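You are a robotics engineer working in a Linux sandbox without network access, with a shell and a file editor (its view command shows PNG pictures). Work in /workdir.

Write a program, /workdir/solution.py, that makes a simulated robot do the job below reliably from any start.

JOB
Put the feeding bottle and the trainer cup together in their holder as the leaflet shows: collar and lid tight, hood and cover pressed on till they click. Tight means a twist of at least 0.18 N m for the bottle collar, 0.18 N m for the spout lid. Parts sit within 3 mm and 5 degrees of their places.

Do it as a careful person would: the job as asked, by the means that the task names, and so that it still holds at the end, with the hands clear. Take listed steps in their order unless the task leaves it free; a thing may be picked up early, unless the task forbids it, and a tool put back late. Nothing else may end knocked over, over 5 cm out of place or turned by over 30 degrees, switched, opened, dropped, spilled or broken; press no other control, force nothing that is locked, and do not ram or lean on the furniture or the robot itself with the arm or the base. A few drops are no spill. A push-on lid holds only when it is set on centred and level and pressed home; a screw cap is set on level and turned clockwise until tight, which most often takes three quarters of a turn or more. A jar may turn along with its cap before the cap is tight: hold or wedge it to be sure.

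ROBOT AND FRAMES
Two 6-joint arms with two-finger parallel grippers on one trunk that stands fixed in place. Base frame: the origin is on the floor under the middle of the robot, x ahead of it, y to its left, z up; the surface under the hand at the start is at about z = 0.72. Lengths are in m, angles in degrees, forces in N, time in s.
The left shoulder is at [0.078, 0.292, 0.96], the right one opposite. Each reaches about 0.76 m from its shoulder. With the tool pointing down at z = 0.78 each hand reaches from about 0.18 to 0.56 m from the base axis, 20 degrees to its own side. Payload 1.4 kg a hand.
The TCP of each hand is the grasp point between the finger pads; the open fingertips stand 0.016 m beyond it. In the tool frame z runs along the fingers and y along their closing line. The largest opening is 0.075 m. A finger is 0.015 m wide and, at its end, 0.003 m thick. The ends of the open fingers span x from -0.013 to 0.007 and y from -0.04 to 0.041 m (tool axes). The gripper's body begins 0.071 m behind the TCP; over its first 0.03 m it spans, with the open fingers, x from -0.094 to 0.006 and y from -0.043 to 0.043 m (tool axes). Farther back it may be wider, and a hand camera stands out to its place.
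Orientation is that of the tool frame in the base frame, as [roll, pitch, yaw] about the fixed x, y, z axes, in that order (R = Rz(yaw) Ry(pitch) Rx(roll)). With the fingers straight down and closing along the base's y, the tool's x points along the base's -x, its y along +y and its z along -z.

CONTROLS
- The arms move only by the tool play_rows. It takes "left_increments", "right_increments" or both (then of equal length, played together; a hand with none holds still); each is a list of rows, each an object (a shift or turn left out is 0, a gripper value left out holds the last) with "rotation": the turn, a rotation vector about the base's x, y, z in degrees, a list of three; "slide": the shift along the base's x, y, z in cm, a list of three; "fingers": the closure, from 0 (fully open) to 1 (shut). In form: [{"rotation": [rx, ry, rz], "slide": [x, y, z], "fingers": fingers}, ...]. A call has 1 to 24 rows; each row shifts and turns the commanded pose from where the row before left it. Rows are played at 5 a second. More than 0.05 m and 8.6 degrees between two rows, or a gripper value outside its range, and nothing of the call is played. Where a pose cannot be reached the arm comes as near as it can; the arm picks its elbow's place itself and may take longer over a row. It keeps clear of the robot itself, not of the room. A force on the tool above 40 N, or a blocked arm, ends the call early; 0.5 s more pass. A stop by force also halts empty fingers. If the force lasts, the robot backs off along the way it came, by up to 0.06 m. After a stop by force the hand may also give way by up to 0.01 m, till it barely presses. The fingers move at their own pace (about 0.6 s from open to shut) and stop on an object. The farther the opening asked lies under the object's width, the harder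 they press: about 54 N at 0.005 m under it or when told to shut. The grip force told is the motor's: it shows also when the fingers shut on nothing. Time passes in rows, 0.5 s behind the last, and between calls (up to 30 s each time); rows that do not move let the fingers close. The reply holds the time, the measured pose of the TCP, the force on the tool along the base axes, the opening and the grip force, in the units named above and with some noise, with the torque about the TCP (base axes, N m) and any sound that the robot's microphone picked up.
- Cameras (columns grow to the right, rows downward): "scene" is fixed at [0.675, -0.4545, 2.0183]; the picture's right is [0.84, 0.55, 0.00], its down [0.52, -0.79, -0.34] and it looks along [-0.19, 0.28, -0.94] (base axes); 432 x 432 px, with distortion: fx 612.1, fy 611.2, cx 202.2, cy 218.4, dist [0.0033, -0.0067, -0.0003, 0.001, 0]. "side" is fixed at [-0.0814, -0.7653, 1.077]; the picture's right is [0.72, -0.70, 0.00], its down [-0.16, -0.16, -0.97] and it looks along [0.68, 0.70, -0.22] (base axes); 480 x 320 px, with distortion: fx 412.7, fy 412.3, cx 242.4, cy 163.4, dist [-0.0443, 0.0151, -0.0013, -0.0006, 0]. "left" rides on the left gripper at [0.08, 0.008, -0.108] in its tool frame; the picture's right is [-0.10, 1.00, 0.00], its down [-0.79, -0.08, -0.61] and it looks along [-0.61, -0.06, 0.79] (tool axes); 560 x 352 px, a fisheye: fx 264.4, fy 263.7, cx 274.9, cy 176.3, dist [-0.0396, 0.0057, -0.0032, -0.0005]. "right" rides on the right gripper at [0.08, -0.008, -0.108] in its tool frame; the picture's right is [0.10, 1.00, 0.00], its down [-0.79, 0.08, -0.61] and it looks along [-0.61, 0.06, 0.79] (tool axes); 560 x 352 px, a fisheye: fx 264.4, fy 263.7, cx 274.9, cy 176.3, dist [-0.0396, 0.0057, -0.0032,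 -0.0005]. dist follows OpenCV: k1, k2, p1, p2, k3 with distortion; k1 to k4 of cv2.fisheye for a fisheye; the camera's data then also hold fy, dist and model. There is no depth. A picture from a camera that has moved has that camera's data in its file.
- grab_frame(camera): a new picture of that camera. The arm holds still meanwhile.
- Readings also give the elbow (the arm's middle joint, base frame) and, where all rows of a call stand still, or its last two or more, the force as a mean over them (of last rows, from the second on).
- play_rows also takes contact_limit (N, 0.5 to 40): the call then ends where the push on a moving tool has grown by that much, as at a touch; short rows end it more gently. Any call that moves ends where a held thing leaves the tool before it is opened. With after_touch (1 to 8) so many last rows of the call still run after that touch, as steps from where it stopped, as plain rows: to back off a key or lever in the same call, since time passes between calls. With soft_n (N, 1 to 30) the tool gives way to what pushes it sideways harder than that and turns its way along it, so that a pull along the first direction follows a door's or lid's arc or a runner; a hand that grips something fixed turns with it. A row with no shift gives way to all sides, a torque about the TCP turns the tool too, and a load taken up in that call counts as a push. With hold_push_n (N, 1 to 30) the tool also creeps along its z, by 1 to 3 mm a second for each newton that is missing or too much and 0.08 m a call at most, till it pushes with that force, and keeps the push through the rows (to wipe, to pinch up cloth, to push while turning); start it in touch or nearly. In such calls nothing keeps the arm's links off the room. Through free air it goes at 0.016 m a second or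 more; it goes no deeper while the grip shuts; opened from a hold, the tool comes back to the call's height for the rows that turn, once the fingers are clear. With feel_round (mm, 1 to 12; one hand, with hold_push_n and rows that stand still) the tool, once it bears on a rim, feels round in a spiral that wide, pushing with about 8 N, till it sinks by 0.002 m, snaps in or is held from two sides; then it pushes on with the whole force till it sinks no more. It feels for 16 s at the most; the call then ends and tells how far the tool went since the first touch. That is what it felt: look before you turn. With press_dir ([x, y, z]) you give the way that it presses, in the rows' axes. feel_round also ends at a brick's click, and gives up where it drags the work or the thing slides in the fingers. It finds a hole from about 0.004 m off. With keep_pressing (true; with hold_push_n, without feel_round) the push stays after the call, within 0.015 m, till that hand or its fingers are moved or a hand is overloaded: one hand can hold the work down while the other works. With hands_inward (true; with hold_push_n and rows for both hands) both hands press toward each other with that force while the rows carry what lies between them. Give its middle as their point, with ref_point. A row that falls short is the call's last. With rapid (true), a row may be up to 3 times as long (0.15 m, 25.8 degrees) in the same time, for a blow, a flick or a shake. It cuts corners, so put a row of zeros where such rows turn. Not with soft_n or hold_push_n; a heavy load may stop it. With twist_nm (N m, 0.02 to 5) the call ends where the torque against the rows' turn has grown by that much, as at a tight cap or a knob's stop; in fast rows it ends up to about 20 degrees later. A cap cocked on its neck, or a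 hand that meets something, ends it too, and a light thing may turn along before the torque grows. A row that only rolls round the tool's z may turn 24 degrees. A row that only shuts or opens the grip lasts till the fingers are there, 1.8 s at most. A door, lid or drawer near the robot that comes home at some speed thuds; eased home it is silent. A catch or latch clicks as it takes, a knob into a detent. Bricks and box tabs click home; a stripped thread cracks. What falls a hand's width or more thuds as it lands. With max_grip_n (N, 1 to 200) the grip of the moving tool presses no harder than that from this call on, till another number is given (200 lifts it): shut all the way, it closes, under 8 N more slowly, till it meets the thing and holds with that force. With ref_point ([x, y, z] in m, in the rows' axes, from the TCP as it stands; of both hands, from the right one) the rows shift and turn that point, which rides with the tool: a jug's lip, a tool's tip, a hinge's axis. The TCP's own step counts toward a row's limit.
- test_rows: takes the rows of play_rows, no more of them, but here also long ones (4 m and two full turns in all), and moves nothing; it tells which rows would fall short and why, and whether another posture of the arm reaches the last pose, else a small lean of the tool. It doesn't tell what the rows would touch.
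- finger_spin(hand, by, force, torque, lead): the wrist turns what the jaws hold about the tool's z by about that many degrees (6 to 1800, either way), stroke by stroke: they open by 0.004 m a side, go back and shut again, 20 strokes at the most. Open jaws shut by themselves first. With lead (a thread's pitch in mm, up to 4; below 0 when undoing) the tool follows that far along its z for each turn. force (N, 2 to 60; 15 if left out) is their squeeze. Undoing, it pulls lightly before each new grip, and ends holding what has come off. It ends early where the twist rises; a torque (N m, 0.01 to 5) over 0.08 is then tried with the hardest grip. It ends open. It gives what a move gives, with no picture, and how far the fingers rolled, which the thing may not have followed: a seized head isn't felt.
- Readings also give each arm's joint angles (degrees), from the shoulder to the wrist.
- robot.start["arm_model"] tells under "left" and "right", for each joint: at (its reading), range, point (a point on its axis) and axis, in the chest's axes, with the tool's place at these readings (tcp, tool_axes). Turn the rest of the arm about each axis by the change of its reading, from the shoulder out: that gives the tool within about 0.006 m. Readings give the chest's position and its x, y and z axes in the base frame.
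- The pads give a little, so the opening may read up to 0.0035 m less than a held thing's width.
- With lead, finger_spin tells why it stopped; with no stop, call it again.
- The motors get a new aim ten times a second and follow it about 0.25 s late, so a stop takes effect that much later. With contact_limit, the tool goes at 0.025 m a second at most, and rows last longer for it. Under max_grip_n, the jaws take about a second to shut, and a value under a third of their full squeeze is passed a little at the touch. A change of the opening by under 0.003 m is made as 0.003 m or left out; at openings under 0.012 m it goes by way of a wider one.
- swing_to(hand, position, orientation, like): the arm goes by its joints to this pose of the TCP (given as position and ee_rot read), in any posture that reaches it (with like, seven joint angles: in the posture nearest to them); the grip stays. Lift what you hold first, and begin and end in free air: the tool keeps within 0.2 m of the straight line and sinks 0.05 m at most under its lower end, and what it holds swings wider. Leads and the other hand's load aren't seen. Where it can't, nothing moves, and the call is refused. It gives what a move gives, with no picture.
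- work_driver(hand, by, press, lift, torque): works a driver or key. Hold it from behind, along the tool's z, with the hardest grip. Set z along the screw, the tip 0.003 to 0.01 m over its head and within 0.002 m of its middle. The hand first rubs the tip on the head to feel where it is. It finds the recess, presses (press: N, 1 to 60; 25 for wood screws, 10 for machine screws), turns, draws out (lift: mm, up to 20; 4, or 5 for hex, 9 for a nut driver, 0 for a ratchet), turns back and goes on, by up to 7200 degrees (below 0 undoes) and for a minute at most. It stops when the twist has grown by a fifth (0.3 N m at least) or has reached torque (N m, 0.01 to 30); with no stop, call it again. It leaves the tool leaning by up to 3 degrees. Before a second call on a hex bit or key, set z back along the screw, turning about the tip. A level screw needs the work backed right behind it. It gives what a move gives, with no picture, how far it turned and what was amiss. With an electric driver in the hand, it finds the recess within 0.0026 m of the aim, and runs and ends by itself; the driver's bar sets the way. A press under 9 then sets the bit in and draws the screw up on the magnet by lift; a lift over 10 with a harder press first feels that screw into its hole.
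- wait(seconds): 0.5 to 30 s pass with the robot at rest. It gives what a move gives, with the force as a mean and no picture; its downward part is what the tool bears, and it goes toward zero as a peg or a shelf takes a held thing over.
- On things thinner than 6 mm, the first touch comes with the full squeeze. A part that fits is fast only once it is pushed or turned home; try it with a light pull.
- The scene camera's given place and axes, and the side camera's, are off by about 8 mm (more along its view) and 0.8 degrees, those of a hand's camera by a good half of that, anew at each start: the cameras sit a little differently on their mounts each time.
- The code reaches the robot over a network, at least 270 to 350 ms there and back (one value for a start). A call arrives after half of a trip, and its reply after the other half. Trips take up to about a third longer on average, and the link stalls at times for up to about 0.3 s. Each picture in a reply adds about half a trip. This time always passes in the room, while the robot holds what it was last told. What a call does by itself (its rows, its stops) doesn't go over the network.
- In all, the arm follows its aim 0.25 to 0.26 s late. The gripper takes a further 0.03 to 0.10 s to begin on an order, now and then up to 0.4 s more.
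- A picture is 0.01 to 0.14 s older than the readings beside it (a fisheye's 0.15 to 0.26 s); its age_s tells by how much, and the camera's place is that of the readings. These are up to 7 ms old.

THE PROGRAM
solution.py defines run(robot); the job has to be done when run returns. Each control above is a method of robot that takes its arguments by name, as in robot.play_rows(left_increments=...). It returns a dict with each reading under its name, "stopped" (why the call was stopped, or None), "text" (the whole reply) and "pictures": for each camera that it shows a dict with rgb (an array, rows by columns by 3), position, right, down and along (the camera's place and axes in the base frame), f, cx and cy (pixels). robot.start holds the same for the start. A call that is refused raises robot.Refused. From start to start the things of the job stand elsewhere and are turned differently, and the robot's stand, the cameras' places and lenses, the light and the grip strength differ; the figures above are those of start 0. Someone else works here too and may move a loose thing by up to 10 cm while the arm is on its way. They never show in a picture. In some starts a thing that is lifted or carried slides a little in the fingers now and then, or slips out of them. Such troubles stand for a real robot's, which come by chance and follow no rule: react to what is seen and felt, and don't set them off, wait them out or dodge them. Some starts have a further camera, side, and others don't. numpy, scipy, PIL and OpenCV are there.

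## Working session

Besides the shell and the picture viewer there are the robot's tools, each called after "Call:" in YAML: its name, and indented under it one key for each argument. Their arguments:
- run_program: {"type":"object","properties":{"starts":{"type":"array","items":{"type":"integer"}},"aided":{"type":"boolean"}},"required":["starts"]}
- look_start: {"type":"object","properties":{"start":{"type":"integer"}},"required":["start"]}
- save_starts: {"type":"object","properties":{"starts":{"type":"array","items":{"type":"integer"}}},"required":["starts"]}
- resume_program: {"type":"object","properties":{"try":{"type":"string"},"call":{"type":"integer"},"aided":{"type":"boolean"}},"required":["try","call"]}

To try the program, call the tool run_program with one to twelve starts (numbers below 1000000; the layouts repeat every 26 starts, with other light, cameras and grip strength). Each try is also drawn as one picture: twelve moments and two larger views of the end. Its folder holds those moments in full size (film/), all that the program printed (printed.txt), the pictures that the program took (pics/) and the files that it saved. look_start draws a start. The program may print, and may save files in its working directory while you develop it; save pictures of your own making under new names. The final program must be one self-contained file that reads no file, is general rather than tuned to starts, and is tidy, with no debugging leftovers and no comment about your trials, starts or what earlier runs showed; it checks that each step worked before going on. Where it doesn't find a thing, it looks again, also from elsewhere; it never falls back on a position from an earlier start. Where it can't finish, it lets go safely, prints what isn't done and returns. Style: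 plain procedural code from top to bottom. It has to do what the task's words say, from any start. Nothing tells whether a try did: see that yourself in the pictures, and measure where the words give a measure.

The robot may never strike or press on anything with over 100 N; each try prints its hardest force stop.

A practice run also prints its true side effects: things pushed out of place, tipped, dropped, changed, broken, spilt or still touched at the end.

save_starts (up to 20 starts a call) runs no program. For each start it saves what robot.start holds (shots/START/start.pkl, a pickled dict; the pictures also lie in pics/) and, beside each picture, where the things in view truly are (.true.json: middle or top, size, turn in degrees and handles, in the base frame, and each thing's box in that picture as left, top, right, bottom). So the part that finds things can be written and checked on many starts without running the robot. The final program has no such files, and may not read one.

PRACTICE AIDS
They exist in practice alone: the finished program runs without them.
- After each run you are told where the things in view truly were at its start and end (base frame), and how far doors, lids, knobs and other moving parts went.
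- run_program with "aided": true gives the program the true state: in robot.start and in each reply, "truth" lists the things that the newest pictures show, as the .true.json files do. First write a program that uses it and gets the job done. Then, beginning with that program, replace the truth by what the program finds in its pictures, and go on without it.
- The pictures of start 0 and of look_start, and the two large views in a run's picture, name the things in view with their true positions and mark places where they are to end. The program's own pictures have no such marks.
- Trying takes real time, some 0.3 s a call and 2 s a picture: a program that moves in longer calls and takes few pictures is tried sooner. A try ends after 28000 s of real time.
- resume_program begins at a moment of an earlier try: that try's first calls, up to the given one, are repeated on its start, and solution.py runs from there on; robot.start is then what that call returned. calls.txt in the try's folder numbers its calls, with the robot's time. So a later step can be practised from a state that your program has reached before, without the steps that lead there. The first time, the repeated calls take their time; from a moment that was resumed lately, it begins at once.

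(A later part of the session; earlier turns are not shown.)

```bash
cd /workdir; ls -la --time-style=full-iso runs/018_start*/printed.txt; ls runs/018_start0/pics | wc -l; awk '/do_step teat/,/do_step collar/' runs/018_start0/printed.txt | cut -c1-200; echo; awk '/do_step vent/,/set_down vent/' runs/018_start7/printed.txt | cut -c1-200
```

```text
-rw-r--r-- 1 agent agent 78690 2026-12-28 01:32:16.722844300 +0000 runs/018_start0/printed.txt
-rw-r--r-- 1 agent agent 77145 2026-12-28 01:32:57.534928961 +0000 runs/018_start7/printed.txt
346
== #107 do_step teat
== #107 locate teat
teat left 22 0.0 -30.0
  #108 t160 r 1x cmd[-1.7 -1.3 23.2] rot[-0.1  0.2  0. ] mv[ 0.  -0.9 23.3] F[2.2 2.2 0.2] Tz-0.03 op36.6 g0   
  #109 t165 r 17x cmd[-118.6 -396.7   26.6] rot[-8.  10.9 -2. ] mv[-120.2 -394.4   38.8] F[-1.6  1.4 -1.5] Tz-0.04 op74.7 g0   
== #109 pick teat left 22 0.0
  #110 t168 l 11x cmd[ 103.8 -206.7 -149.1] rot[ 3.1 -0.4 42.5] mv[ 101.2 -207.3 -146.7] F[-5.1  2.7  0.3] Tz-0.05 op47.1 g0   
  #111 t169 l 1x cmd[ -3.2   3.6 -16.6] rot[-0.3  0.8 -0.7] mv[  1.6   0.9 -12.2] F[-0.1 -0.3  1.1] Tz0.01 op47.1 g0   
  #112 t170 l 3x cmd[0. 0. 0.] rot[0. 0. 0.] mv[-0.2 -0.2 -0.5] F[ 0.7 -0.3  1.4] Tz0.00 op47.1 g0 {'max_grip_n': 200}  
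 #113 fit l teat true[-20. 145.   0.] yaw-90.0 tilt0 err[ 0.6  0.1 -0.1] lean0.3 | vent true[ 0. 53. 55.] yaw-77.0 tilt0 err[ 0.3  0.3 -0.1] lean0.9 | 
  #114 t174 l 8x cmd[ -2.6  -0.9 -48.5] rot[ 0.4 -0.1  0.4] mv[ -2.1  -0.7 -48.2] F[0.5 0.8 0.6] Tz0.00 op47.1 g0   
 #115 fit l teat true[-20. 145.   0.] yaw-90.0 tilt0 err[ 0.5  0.1 -0.1] lean0.2 | ?vent true[ 0. 53. 55.] yaw-77.0 tilt0 err[ 0.3  0.3 -0.1] lean0.9 | 
  #116 t176 l 2x cmd[-0.4 -1.1 -7.1] rot[ 0.1 -0.2  0.3] mv[-1.5  0.3 -8.8] F[-0.6  0.4  0.7] Tz0.00 op47.1 g0   
  #117 t177 l 1x cmd[ 8.5 -3.8  7.4] rot[-0.5 -1.3 -0.7] mv[ 2.1 -0.6  0.5] F[-2.5  1.5  0.2] Tz0.04 op47.1 g0   
  #118 t178 l 1x cmd[-1.9 -0.3  3.6] rot[-0.7  0.7  0.1] mv[-1.   0.7  0.7] F[-2.   1.3 -0.2] Tz-0.02 op47.1 g0   
  #119 t179 l 1x cmd[ 4.2 -2.8  2.9] rot[-0.3 -1.2 -0.4] mv[ 1.9 -1.2  0.5] F[ 0.3  0.4 -0.1] Tz0.03 op47.1 g0   
 #120 fit l teat true[-20. 145.   0.] yaw-90.0 tilt0 err[ 0.5  0.  -0.2] lean0.2 | ?vent true[ 0. 53. 55.] yaw-77.0 tilt0 err[ 0.3  0.3 -0.2] lean0.9 | 
  #121 t183 l 3x cmd[0. 0. 0.] rot[0. 0. 0.] mv[ 1.7 -2.2  1.1] F[ 0.1  0.6 -0.3] Tz0.02 op22.2 g5 {'max_grip_n': 4}  
 #122 fit l teat true[-20. 144.   0.] yaw-90.0 tilt0 err[ 0.4 -0.  -0. ] lean0.3 | ?vent true[ 0. 53. 55.] yaw-77.0 tilt0 err[ 0.3  0.2 -0.2] lean0.9 | 
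  #123 t185 l 3x cmd[-1.1  0.6 21.7] rot[0.1 0.3 0. ] mv[-1.6  1.7 19. ] F[ 3.  -2.  -2.5] Tz0.01 op22.2 g6   
 #124 fit l teat true[-22. 145.  19.] yaw-90.0 tilt0 err[-1.1  0.2 -0.7] lean0.6 | ?vent true[ 0. 53. 55.] yaw-77.0 tilt0 err[-0.1 -0.  -0.2] lean0.8 | 
== #124 set_down teat left -30.00027092975129
  #125 t188 l 6x cmd[ -4.2   2.3 144.3] rot[0. 0. 0.] mv[ -0.5   1.4 144.1] F[ 2.9 -0.9 -1.2] Tz0.00 op22.2 g6   
  #126 t190 l 7x cmd[ 21.2 -90.9 -13.2] rot[ -0.1   2.6 -31.1] mv[ 22.7 -92.1  -1.3] F[-3.1  3.8 -1.3] Tz0.04 op22.2 g5   
 #127 fit l teat true[ -1.  52. 161.] yaw-120.0 tilt1 err[-1.8  1.5  0.6] lean0.5 | vent true[ 0. 53. 55.] yaw-77.0 tilt0 err[-0.1  0.2 -0.1] lean0.8 | 
 #128 fit r ?teat true[ -1.  52. 161.] yaw-120.0 tilt1 err[-1.8  1.5  0.5] lean0.5 | ?vent true[ 0. 53. 55.] yaw-77.0 tilt0 err[-0.1  0.2 -0.1] lean0.8 | 
  #129 t193 l 2x cmd[  6.4   0.3 -10.2] rot[-0.3 -0.2  0.1] mv[ 3.6  0.  -9. ] F[-1.2  0.6  0.7] Tz0.07 op22.2 g5   
  #130 t194 l 1x cmd[-5.  -1.3  5.1] rot[-0.1 -0.2 -0.5] mv[-1.  -1.6 -0.7] F[ 2.5 -1.1  0.1] Tz0.07 op22.2 g5   
 #131 fit l teat true[  2.  50. 151.] yaw-121.0 tilt2 err[-2.3  2.   0.6] lean0.1 | vent true[ 0. 53. 55.] yaw-77.0 tilt0 err[-0.1  0.3 -0.1] lean0.8 | 
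 #132 fit r ?teat true[  2.  50. 151.] yaw-121.0 tilt2 err[-2.3  2.   0.6] lean0.1 | ?vent true[ 0. 53. 55.] yaw-77.0 tilt0 err[-0.   0.3 -0.1] lean0.8 | 
  #133 t196 l 1x cmd[ 2.7  3.  -0.5] rot[-0.3 -0.4  0.7] mv[ 0.   2.1 -4.5] F[ 3.3 -2.1  0.2] Tz0.05 op22.2 g5   
  #134 t197 l 1x cmd[-0.3 -4.6  1.6] rot[-0.1 -0.1 -0.1] mv[-1.  -1.7  0.1] F[-1.9  1.7 -0.6] Tz0.00 op22.2 g6   
  #135 t198 l 1x cmd[3.2 3.  1. ] rot[-0.2 -0.4  0.7] mv[2.2 0.7 1. ] F[ 1.   0.2 -0.5] Tz-0.01 op22.2 g5   
  #136 t200 l 1x cmd[-6.4 -0.4 -4. ] rot[ 0.8  1.1 -0.6] mv[-2.4 -0.4 -0.7] F[-1.6  0.5 -0.7] Tz0.00 op22.2 g6   
  #137 t200 l 1x cmd[ 5.5  1.4 -0.5] rot[-0.3 -0.6  0.4] mv[2.4 0.4 0.7] F[ 0.9 -0.3 -0.8] Tz-0.02 op22.2 g6   
 #138 fit l teat true[  2.  50. 147.] yaw-121.0 tilt1 err[-2.1  1.6  1.2] lean0.1 | vent true[ 0. 53. 55.] yaw-77.0 tilt0 err[ 0.2  0.4 -0.1] lean0.9 | 
  #139 t204 l 8x cmd[ -2.    4.7 -25.7] rot[ 1.2  1.  -0.2] mv[ 6.1 -2.2 -7.5] F[-1.3  0.1  2.9] Tz0.03 op22.2 g5   
 #140 fit l teat true[ 13.  44. 140.] yaw-128.0 tilt31 err[-4.7  3.3  2.2] lean2.5 | vent true[ 0. 53. 55.] yaw-77.0 tilt0 err[ 0.3  0.4 -0.1] lean0.9 | 
 #141 fit r ?teat true[ 13.  44. 140.] yaw-128.0 tilt31 err[-4.6  3.3  2.2] lean2.5 | ?vent true[ 0. 53. 55.] yaw-77.0 tilt0 err[ 0.3  0.4 -0.1] lean0.9 | 
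== #141 release teat left
  #142 t207 l 4x cmd[ 6.4 -6.6 16.3] rot[-1.7 -2.2  0.3] mv[ 0.  -0.9  0.7] F[-1.5  0.5 -0.7] Tz0.02 op22.2 g5   
  #143 t208 l 3x cmd[0. 0. 0.] rot[0. 0. 0.] mv[0.2 0.3 0. ] F[-1.5  0.7 -0.2] Tz0.00 op47.1 g0 {'max_grip_n': 200}  {'heard': 'thud'}
  #144 t210 l 5x cmd[ 0.4 -0.3 55.6] rot[-0.4 -0.6  0. ] mv[-0.3  0.4 44.5] F[ 2.4 -1.7 -1.3] Tz0.01 op47.1 g0   
 #145 fit l ?teat true[114. -26.   0.] yaw-92.0 tilt0 err[-112.9   78.2  136.3] lean0.6 | vent true[ 0. 53. 55.] yaw-77.0 tilt0 err[ 0.4  0.6 -0.1] lean0.9 | BAD ['teat']
 #146 fit r ?teat true[114. -26.   0.] yaw-92.0 tilt0 err[-112.7   78.1  136.3] lean0.6 | ?vent true[ 0. 53. 55.] yaw-77.0 tilt0 err[ 0.5  0.6 -0.1] lean0.9 | 
== #146 do_step collar

== #51 do_step vent
== #51 locate vent
vent left 46 -60.0 30.0
== #51 pick vent left 46 -60.0
  #52 t87 l 2x cmd[-0.2  0.1 26. ] rot[0.  0.1 0. ] mv[ 0.7 -0.2 26.3] F[-1.   0.4 -2. ] Tz0.02 op71.9 g0   
  #53 t90 l 8x cmd[105.4 -15.7 -13.2] rot[-15.5 -16.3 -30.6] mv[104.  -16.8   3.5] F[-5.5  1.8 -0.4] Tz0.05 op36.8 g0   
  #54 t91 l 3x cmd[ -7.3  -0.6 -70.6] rot[1.3 1.1 0. ] mv[ -3.1  -1.6 -64.5] F[ 3.6 -0.8  0.1] Tz-0.01 op36.8 g0   
  #55 t93 l 3x cmd[0. 0. 0.] rot[0. 0. 0.] mv[-0.2  0.1 -0.7] F[ 0.5 -0.3  0.3] Tz0.03 op36.8 g0 {'max_grip_n': 200}  
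 #56 fit l vent true[102.  30.   0.] yaw-90.0 tilt0 err[ 0.3 -0.7 -0. ] lean1.0 | bottle true[ 1. 51.  5.] yaw-105.0 tilt0 err[-0.1  0.7 -0. ] lean0.2 | 
  #57 t95 l 3x cmd[  1.1   5.3 -19.4] rot[-0.2  0.   0.3] mv[  0.9   3.4 -18.6] F[ 3.7 -1.3  0.7] Tz0.03 op36.8 g0   
 #58 fit l vent true[102.  30.   0.] yaw-90.0 tilt0 err[ 0.3 -0.6 -0. ] lean1.0 | bottle true[ 1. 51.  5.] yaw-105.0 tilt0 err[-0.2  0.6 -0. ] lean0.1 | 
  #59 t98 l 2x cmd[-1.1 -1.1 -7.3] rot[-0.5  0.6  0.4] mv[-0.7  0.2 -7.5] F[1.  0.6 0.9] Tz-0.06 op36.8 g0   
  #60 t98 l 1x cmd[ 2.8 -3.7 16.6] rot[-0.3 -1.7 -0.2] mv[ 0.8 -2.1  0.2] F[ 2.6 -0.8 -0.4] Tz0.01 op36.8 g0   
  #61 t100 l 1x cmd[ 0.4  5.5 -1.3] rot[ 0.6  0.1 -0.1] mv[ 0.9  2.6 -0.6] F[ 3.1 -1.3 -1.2] Tz0.03 op36.8 g0   
  #62 t101 l 1x cmd[-1.4 -5.1  0.6] rot[-0.3  0.1 -0. ] mv[-1.8 -2.3 -0.2] F[ 2.9 -0.7 -1.5] Tz-0.01 op36.8 g0   
 #63 fit l vent true[102.  30.   0.] yaw-90.0 tilt0 err[ 0.1 -0.7  0. ] lean1.0 | bottle true[ 1. 51.  5.] yaw-105.0 tilt0 err[-0.1  0.4 -0. ] lean0.1 | 
  #64 t105 l 3x cmd[0. 0. 0.] rot[0. 0. 0.] mv[-0.4  3.3  5.7] F[-1.9  1.1  0.1] Tz0.00 op0.0 g15 {'max_grip_n': 20}  
 #65 fit l vent true[103.  29.   1.] yaw-96.0 tilt2 err[-0.7 -0.3 -0.8] lean1.0 | bottle true[ 1. 51.  5.] yaw-105.0 tilt0 err[-0.1  0.2  0. ] lean0.2 | BAD ['left']
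  #66 t108 l 6x cmd[ 0.7  1.9 54. ] rot[-0.2  0.1  0.1] mv[-1.2  1.1 38.5] F[ 2.4 -1.6 -1.1] Tz0.00 op0.0 g14   
 #67 fit l ?vent true[103.  30.   1.] yaw-96.0 tilt2 err[-2.6 -0.3 36.4] lean1.7 | bottle true[ 1. 51.  5.] yaw-105.0 tilt0 err[-0.1  0.3  0. ] lean0.2 | BAD ['left', 'vent']
== #67 set_down vent left 30.003979580476695
```

```bash
cd /workdir; ls; wc -l src/*.py
```

```text
base.py
build.py
bundle.py
cam0.py
dev.py
devlib.py
ffit.py
kfit.py
kin.py
mont.py
off.py
pics
probe1.py
probe2.py
runs
s1.py
s2.py
s3.py
shapes0.py
shots
show.py
solution.py
src
start0
sysid.py
sysid2.py
t1.py
t2.py
t3.py
t4.py
t5.py
t_col.py
t_dbg.py
t_find.py
t_log.py
tmp
trace.txt
x1.py
x2.py
x3.py
x4.py
  190 src/a_geom.py
   73 src/b_shapes.py
  112 src/c_edges.py
  393 src/d_belief.py
  193 src/e_motion.py
  322 src/f_job.py
 1283 total
```

```bash
cd /workdir; cat src/a_geom.py src/b_shapes.py
```

```text
import numpy as np
import cv2
from numpy.linalg import inv as inverse
from scipy.ndimage import gaussian_filter1d, maximum_filter
from scipy.spatial import ConvexHull
from scipy.spatial.transform import Rotation

UP = np.array([0.0, 0.0, 1.0])


# ---------------------------------------------------------------- poses (4 x 4 matrices)

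def unit(v):
    return v / (np.linalg.norm(v, axis=-1, keepdims=True) + 1e-12)


def turn(vector):
    return Rotation.from_rotvec(vector).as_matrix()


def pose(position=(0, 0, 0), rotation=np.eye(3)):
    T = np.eye(4)
    T[:3, :3], T[:3, 3] = rotation, position
    return T


def apply(T, points):
    return np.asarray(points) @ T[:3, :3].T + T[:3, 3]


def nudged(T, step):
    """T shifted by step[:3] and turned about its own origin by the rotation vector step[3:]."""
    return pose(T[:3, 3] + step[:3], turn(step[3:]) @ T[:3, :3])


def step_between(A, B):
    """The step that nudges A onto B."""
    return np.r_[B[:3, 3] - A[:3, 3], Rotation.from_matrix(B[:3, :3] @ A[:3, :3].T).as_rotvec()]


def raised(T, height):
    return pose(T[:3, 3] + height * UP, T[:3, :3])


def level_distance(A, B):
    return np.linalg.norm(A[:2, 3] - B[:2, 3])


def yaw_turn(degrees):
    return turn(np.radians(degrees) * UP)


def lean_of(T):
    return np.degrees(np.arccos(np.clip(T[2, 2], -1, 1)))


def yaw_of(T):
    return np.degrees(np.arctan2(T[1, 0], T[0, 0]))


def wrapped(degrees, period=360):
    return (degrees + period / 2) % period - period / 2


# ---------------------------------------------------------------- cameras

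def camera_pose(pic):
    u, _, v = np.linalg.svd(np.c_[pic["right"], pic["down"], pic["along"]])
    return pose(pic["position"], u @ v)


def project(pic, X):
    """Pixels of points given in the camera's frame."""
    k, x, y, z = pic["dist"], X[..., 0], X[..., 1], X[..., 2]
    if pic["model"] == "fisheye":
        r = np.hypot(x, y) + 1e-12
        angle = np.minimum(np.arctan2(r, z), 1.6)
        a2 = angle * angle
        scale = angle * (1 + a2 * (k[0] + a2 * (k[1] + a2 * (k[2] + a2 * k[3])))) / r
        x, y = x * scale, y * scale
    else:
        x, y = x / np.maximum(z, 1e-3), y / np.maximum(z, 1e-3)
        r2 = np.minimum(x * x + y * y, 1.0)
        scale = 1 + r2 * (k[0] + r2 * (k[1] + r2 * k[4]))
        x, y = (x * scale + 2 * k[2] * x * y + k[3] * (r2 + 2 * x * x),
                y * scale + 2 * k[3] * x * y + k[2] * (r2 + 2 * y * y))
    return np.stack([pic["cx"] + pic["f"] * x, pic["cy"] + pic["fy"] * y], -1)


def in_picture(pic, uv, margin=3):
    height, width = pic["rgb"].shape[:2]
    inside = (uv[..., 0] > margin) & (uv[..., 0] < width - 1 - margin) & (uv[..., 1] > margin) & (uv[..., 1] < height - 1 - margin)
    if pic["model"] == "fisheye":
        inside &= np.hypot(uv[..., 0] - pic["cx"], uv[..., 1] - pic["cy"]) < 0.475 * width - margin
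    return inside


def pixels_at(image, uv):
    """Bilinear samples of a float32 image at pixel positions of any shape."""
    flat = uv.reshape(-1, 2).astype(np.float32)
    padded = np.vstack([flat, np.zeros((-len(flat) % 512 or 512, 2), np.float32)]).reshape(-1, 512, 2)
    values = cv2.remap(image, padded, None, cv2.INTER_LINEAR, borderMode=cv2.BORDER_REPLICATE)
    return values.reshape((-1,) + image.shape[2:])[:len(flat)].reshape(uv.shape[:-1] + image.shape[2:])


# ---------------------------------------------------------------- solids, their outlines and their shadows

def turned(profile, colour, at=(0, 0, 0), axis=(0, 0, 1), creases=(), outlined=True):
    """A solid of revolution. The profile (radius, height in mm) runs up the outside and down the inside."""
    axis = unit(np.array(axis, float))
    across = unit(np.cross([0.6, 0.8, 0], axis))
    frame = pose(np.array(at) / 1000, np.c_[across, np.cross(axis, across), axis])
    return dict(profile=np.array(profile) / 1000, frame=frame, colour=colour, creases=creases, outlined=outlined)


def rod(a, b, radius, colour):
    along = np.subtract(b, a)
    return turned([(radius, 0), (radius, np.linalg.norm(along))], colour, a, along)


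def block(corners, colour, outlined=True):
    """A convex solid, given by its corners in mm."""
    corners = np.array(corners, float) / 1000
    hull = ConvexHull(corners)
    edges = [(*np.delete(face, k), i, j) for i, face in enumerate(hull.simplices) for k, j in enumerate(hull.neighbors[i])
             if i < j and hull.equations[i, :3] @ hull.equations[j, :3] < 0.9999]
    return dict(corners=corners, planes=hull.equations, edges=edges, frame=np.eye(4), colour=colour, outlined=outlined)


def box(xs, ys, zs, colour, outlined=True):
    return block([(x, y, z) for x in xs for y in ys for z in zs], colour, outlined)


def outline(solid, eye, spacing):
    """Points where a solid may show an edge to the eye, as rows: point, tangent, outward direction, is a crease."""
    rows = [np.zeros((0, 10))]

    def add(points, tangent, outward, crease):
        n = len(points)
        rows.append(np.c_[points, np.broadcast_to(tangent, (n, 3)), np.broadcast_to(outward, (n, 3)), np.broadcast_to(crease, n)])

    def add_line(a, b, outward):
        n = int(np.linalg.norm(b - a) / spacing + 0.5)
        s = (np.arange(n) + 0.5) / max(n, 1)
        add(a + s[:, None] * (b - a), unit(b - a), outward, 0)

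    if "corners" in solid:
        facing = solid["planes"] @ np.r_[eye, 1] > 0
        for a, b, i, j in solid["edges"]:
            if facing[i] != facing[j]:
                add_line(solid["corners"][a], solid["corners"][b], unit(solid["planes"][i, :3] + solid["planes"][j, :3]))
        return np.vstack(rows)
    r, z = solid["profile"].T
    nr, nz = unit(np.c_[np.diff(z), -np.diff(r)]).T
    distance, bearing = np.hypot(*eye[:2]) + 1e-9, np.arctan2(eye[1], eye[0])
    for i in range(len(nr)):
        grazing = (r[i] - nz[i] * (eye[2] - z[i]) / nr[i]) / distance if nr[i] > 0.1 else 2
        for a in bearing + np.array([-1, 1]) * np.arccos(grazing) if abs(grazing) < 1 else ():
            c, s = np.cos(a), np.sin(a)
            add_line(np.array([r[i] * c, r[i] * s, z[i]]), np.array([r[i + 1] * c, r[i + 1] * s, z[i + 1]]), [nr[i] * c, nr[i] * s, nz[i]])
    for i in range(1, len(nr)):
        n = int(2 * np.pi * r[i] / spacing) + 1
        a = bearing + 2 * np.pi * np.arange(n) / n
        c, s = np.cos(a), np.sin(a)
        below, above = (nr[j] * (distance * np.cos(a - bearing) - r[i]) + nz[j] * (eye[2] - z[i]) > 0 for j in (i - 1, i))
        convex = nr[i - 1] * nz[i] - nz[i - 1] * nr[i] > 0
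        keep = (below != above) & convex | below & above & (i in solid["creases"])
        c, s, mr, mz = c[keep], s[keep], nr[i - 1] + nr[i], nz[i - 1] + nz[i]
        add(np.c_[r[i] * c, r[i] * s, z[i] + 0 * c], np.c_[-s, c, 0 * c], unit(np.c_[mr * c, mr * s, mz + 0 * c]), (below & above)[keep])
    return np.vstack(rows)


def ray_hits(solid, eye, rays):
    """How far each ray from the eye goes before it meets the solid (inf where it misses)."""
    with np.errstate(all="ignore"):
        if "corners" in solid:
            slope = rays @ solid["planes"][:, :3].T
            t = -(solid["planes"] @ np.r_[eye, 1]) / slope
            near, far = np.where(slope < 0, t, 0).max(1), np.where(slope > 0, t, np.inf).min(1)
            return np.where(near < far, near, np.inf)
        r, z = solid["profile"].T
        rise = np.where(abs(np.diff(z)) < 1e-5, 1e-5, np.diff(z))
        k = np.diff(r) / rise
        at_eye, growth = r[:-1] + k * (eye[2] - z[:-1]), rays[:, 2:] * k
        a = (rays[:, :2] ** 2).sum(1, keepdims=True) - growth ** 2
        b = rays[:, :2] @ eye[:2, None] - at_eye * growth
        root = np.sqrt(b * b - a * (eye[:2] @ eye[:2] - at_eye ** 2))
        t = np.stack([(-b - root) / a, (-b + root) / a])
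        part = (eye[2] + t * rays[:, 2:] - z[:-1]) / rise
        return np.where((t > 0) & (part >= 0) & (part <= 1), t, np.inf).min((0, 2))


# ---------------------------------------------------------------- the things of the job (mm, origin in the middle of the foot)

WHITE, GREY, DARK, BACKDROP = (1.0, 1.0, 1.0), (0.7, 0.7, 0.7), (0.33, 0.33, 0.33), (0.88, 0.88, 0.88)
GREEN, PINK, PURPLE = (0.3, 0.62, 0.17), (0.95, 0.47, 0.66), (0.66, 0.45, 0.85)
SKY, BLUE, AMBER, ORANGE = (0.36, 0.56, 0.8), (0.12, 0.38, 0.76), (0.8, 0.52, 0.17), (1.0, 0.52, 0.14)
HANDLE = [(35.4, -0.3), (49, -3.1), (55, -14.1), (53.9, -27.9), (46, -41)]

SHAPES = {
    "tray": [box((-106.5, 106.5), (-276, 276), (-5, -0.05), DARK, False),
             turned([(9, 0), (9, 34.7), (0, 34.7)], DARK, (72, 30, 0)),
             turned([(15.7, 0), (15.7, 50), (23.1, 51), (23.1, 59.4), (0, 59.4)], DARK, (40, -228, 0)),
             *[rod((s * 106.5, -268, 2.1), (s * 106.5, 268, 2.1), 4.4, DARK) for s in (-1, 1)],
             *[rod((-98, s * 276.1, 2.1), (98, s * 276.1, 2.1), 4.4, DARK) for s in (-1, 1)]],
    "holder": [box((-36.7, 36.7), (-90, 90), (3.6, 4.3), WHITE),
               turned([(31.1, 4), (31.1, 22.2), (28.4, 22.2), (28.4, 4)], WHITE, (0, 52, 0)),
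               turned([(33.2, 4), (33.2, 22.2), (30.5, 22.2), (30.5, 4)], WHITE, (0, -52, 0)),
               turned([(0, 5), (24, 5), (24, 5.1), (0, 5.1)], GREEN, (0, -52, 0))],
    "bottle": [turned([(0, 0.8), (25, 0.8), (25.9, 4.8), (25.9, 103), (22.2, 107.2), (18.2, 113.5), (18.2, 128), (15.3, 128), (15.3, 113)], GREY)],
    "vent": [turned([(0, 0), (4, 0), (4, 66.5), (13.5, 72.5), (14.6, 78.5), (17.8, 78.5), (17.8, 80.6), (8.5, 80.6), (8.5, 89.9), (0, 89.9)], BLUE)],
    "teat": [turned([(0, 1.5), (17.9, 1.5), (17.9, 2.8), (13.5, 2.8), (13.5, 13.5), (11.8, 18.2), (6.6, 25.9), (5.7, 31.9), (5.6, 38.3),
                     (4.7, 41), (0, 41)], AMBER)],
    "collar": [turned([(0, 0.3), (24.5, 0.3), (24.5, 18.4), (19.6, 18.4), (19.6, 22.7), (18, 24), (14.1, 24), (14.1, 16), (19, 16), (19, 0.3)],
                      WHITE, creases=(6,))],
    "hood": [turned([(0, 0.5), (23.8, 0.5), (23.6, 13.1), (21.6, 26.2), (19.9, 37.6), (15.9, 45), (0, 45)], SKY)],
    "cup": [turned([(0, 1.5), (27, 1.5), (27.9, 4.8), (27.9, 67.7), (25.3, 68.9), (22.2, 68.9), (22.2, 90), (19.5, 90), (19.5, 3), (0, 3)],
                   GREEN, creases=(7,))],
    "ring": [turned([(23.4, 2), (23.4, 0.3), (28.3, 0.3), (28.3, 4.6), (23.4, 4.6), (23.4, 2)], ORANGE),
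             *[box((s * 27, s * 37), (-5.6, 5.6), (0.3, 4.6), ORANGE) for s in (-1, 1)],
             *[rod((s * a[0], 0, a[1]), (s * b[0], 0, b[1]), 4.8, ORANGE) for s in (-1, 1) for a, b in zip(HANDLE, HANDLE[1:])]],
    "lid": [turned([(0, 1), (28, 1), (28, 22.2), (23.2, 22.2), (23.2, 26.5), (14.4, 30.1), (0, 30.1)], PINK, creases=(2, 4)),
            turned([(12, 30), (7.5, 49), (0, 49)], WHITE, outlined=False)],
    "cover": [turned([(0, 0.6), (27.3, 0.6), (27.3, 12.7), (24.7, 21.6), (21.5, 29.7), (18.9, 34.2), (0, 34.2)], PURPLE)],
}
PARTS = ["bottle", "vent", "teat", "collar", "hood", "cup", "ring", "lid", "cover"]
HANDS = ["left", "right"]
TABLE, TRAY_TOP = 0.72, 0.725
HOLDER_ON_TRAY = (-0.03, 0, 0)
RING_POST, RING_ON_POST, RING_ON_HANDLES = (0.04, -0.228, 0), 0.055, 0.044
LEAFLET = np.array([(0.13 + 0.39 * z, y, z) for z in np.arange(0, 0.28, 0.02) for y in np.arange(-0.46, 0.46, 0.02)])

# Sections through a finger, in the tool's frame: z, x of its far and near edge, y of its inner and outer face.
FINGER = [(16, 0.5, 5, 0, 2.5), (10.4, -7.6, 6.3, 0, 3.1), (-14, -29.3, 7.2, 0.7, 6.9), (-44, -56, 7.7, 2.5, 18.5), (-71, -80, 8, 0, 24)]
PADS = np.array([0.0, 0.0, 0.008])
PALM = [box((-94, 8), (-50, 50), (-105, -68), DARK, False), box((-10, 8), (-45, 45), (-70, -50), DARK, False)]
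WRIST = [box((-85, -5), (-40, 40), (-260, -100), DARK, False), box((-10, 100), (-24, 24), (-130, -90), DARK, False)]


def gripper_solids(opening):
    solids = []
    for side in (-1, 1):
        sections = [[(x, side * (500 * opening + y), z) for x in (far, near) for y in (inner, outer)] for z, far, near, inner, outer in FINGER]
        solids += [block(sections[0] + sections[1] + sections[2], DARK), block(sections[2] + sections[3], DARK),
                   block(sections[3] + sections[4], DARK, False)]
    return solids + PALM


def surface_points(solids):
    points = []
    for solid in solids:
        if "corners" in solid:
            for a, b in (solid["corners"][list(edge[:2])] for edge in solid["edges"]):
                points.append(np.linspace(a, b, int(np.linalg.norm(b - a) / 0.012) + 2))
            continue
        for a, b in zip(solid["profile"], solid["profile"][1:]):
            for r, z in np.linspace(a, b, int(np.linalg.norm(b - a) / 0.008) + 2):
                angles = np.linspace(0, 2 * np.pi, int(r * 900) + 1, endpoint=False)
                points.append(apply(solid["frame"], np.c_[r * np.cos(angles), r * np.sin(angles), z + 0 * angles]))
    return np.vstack(points)


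SURFACE = {name: surface_points(solids) for name, solids in SHAPES.items()}
```

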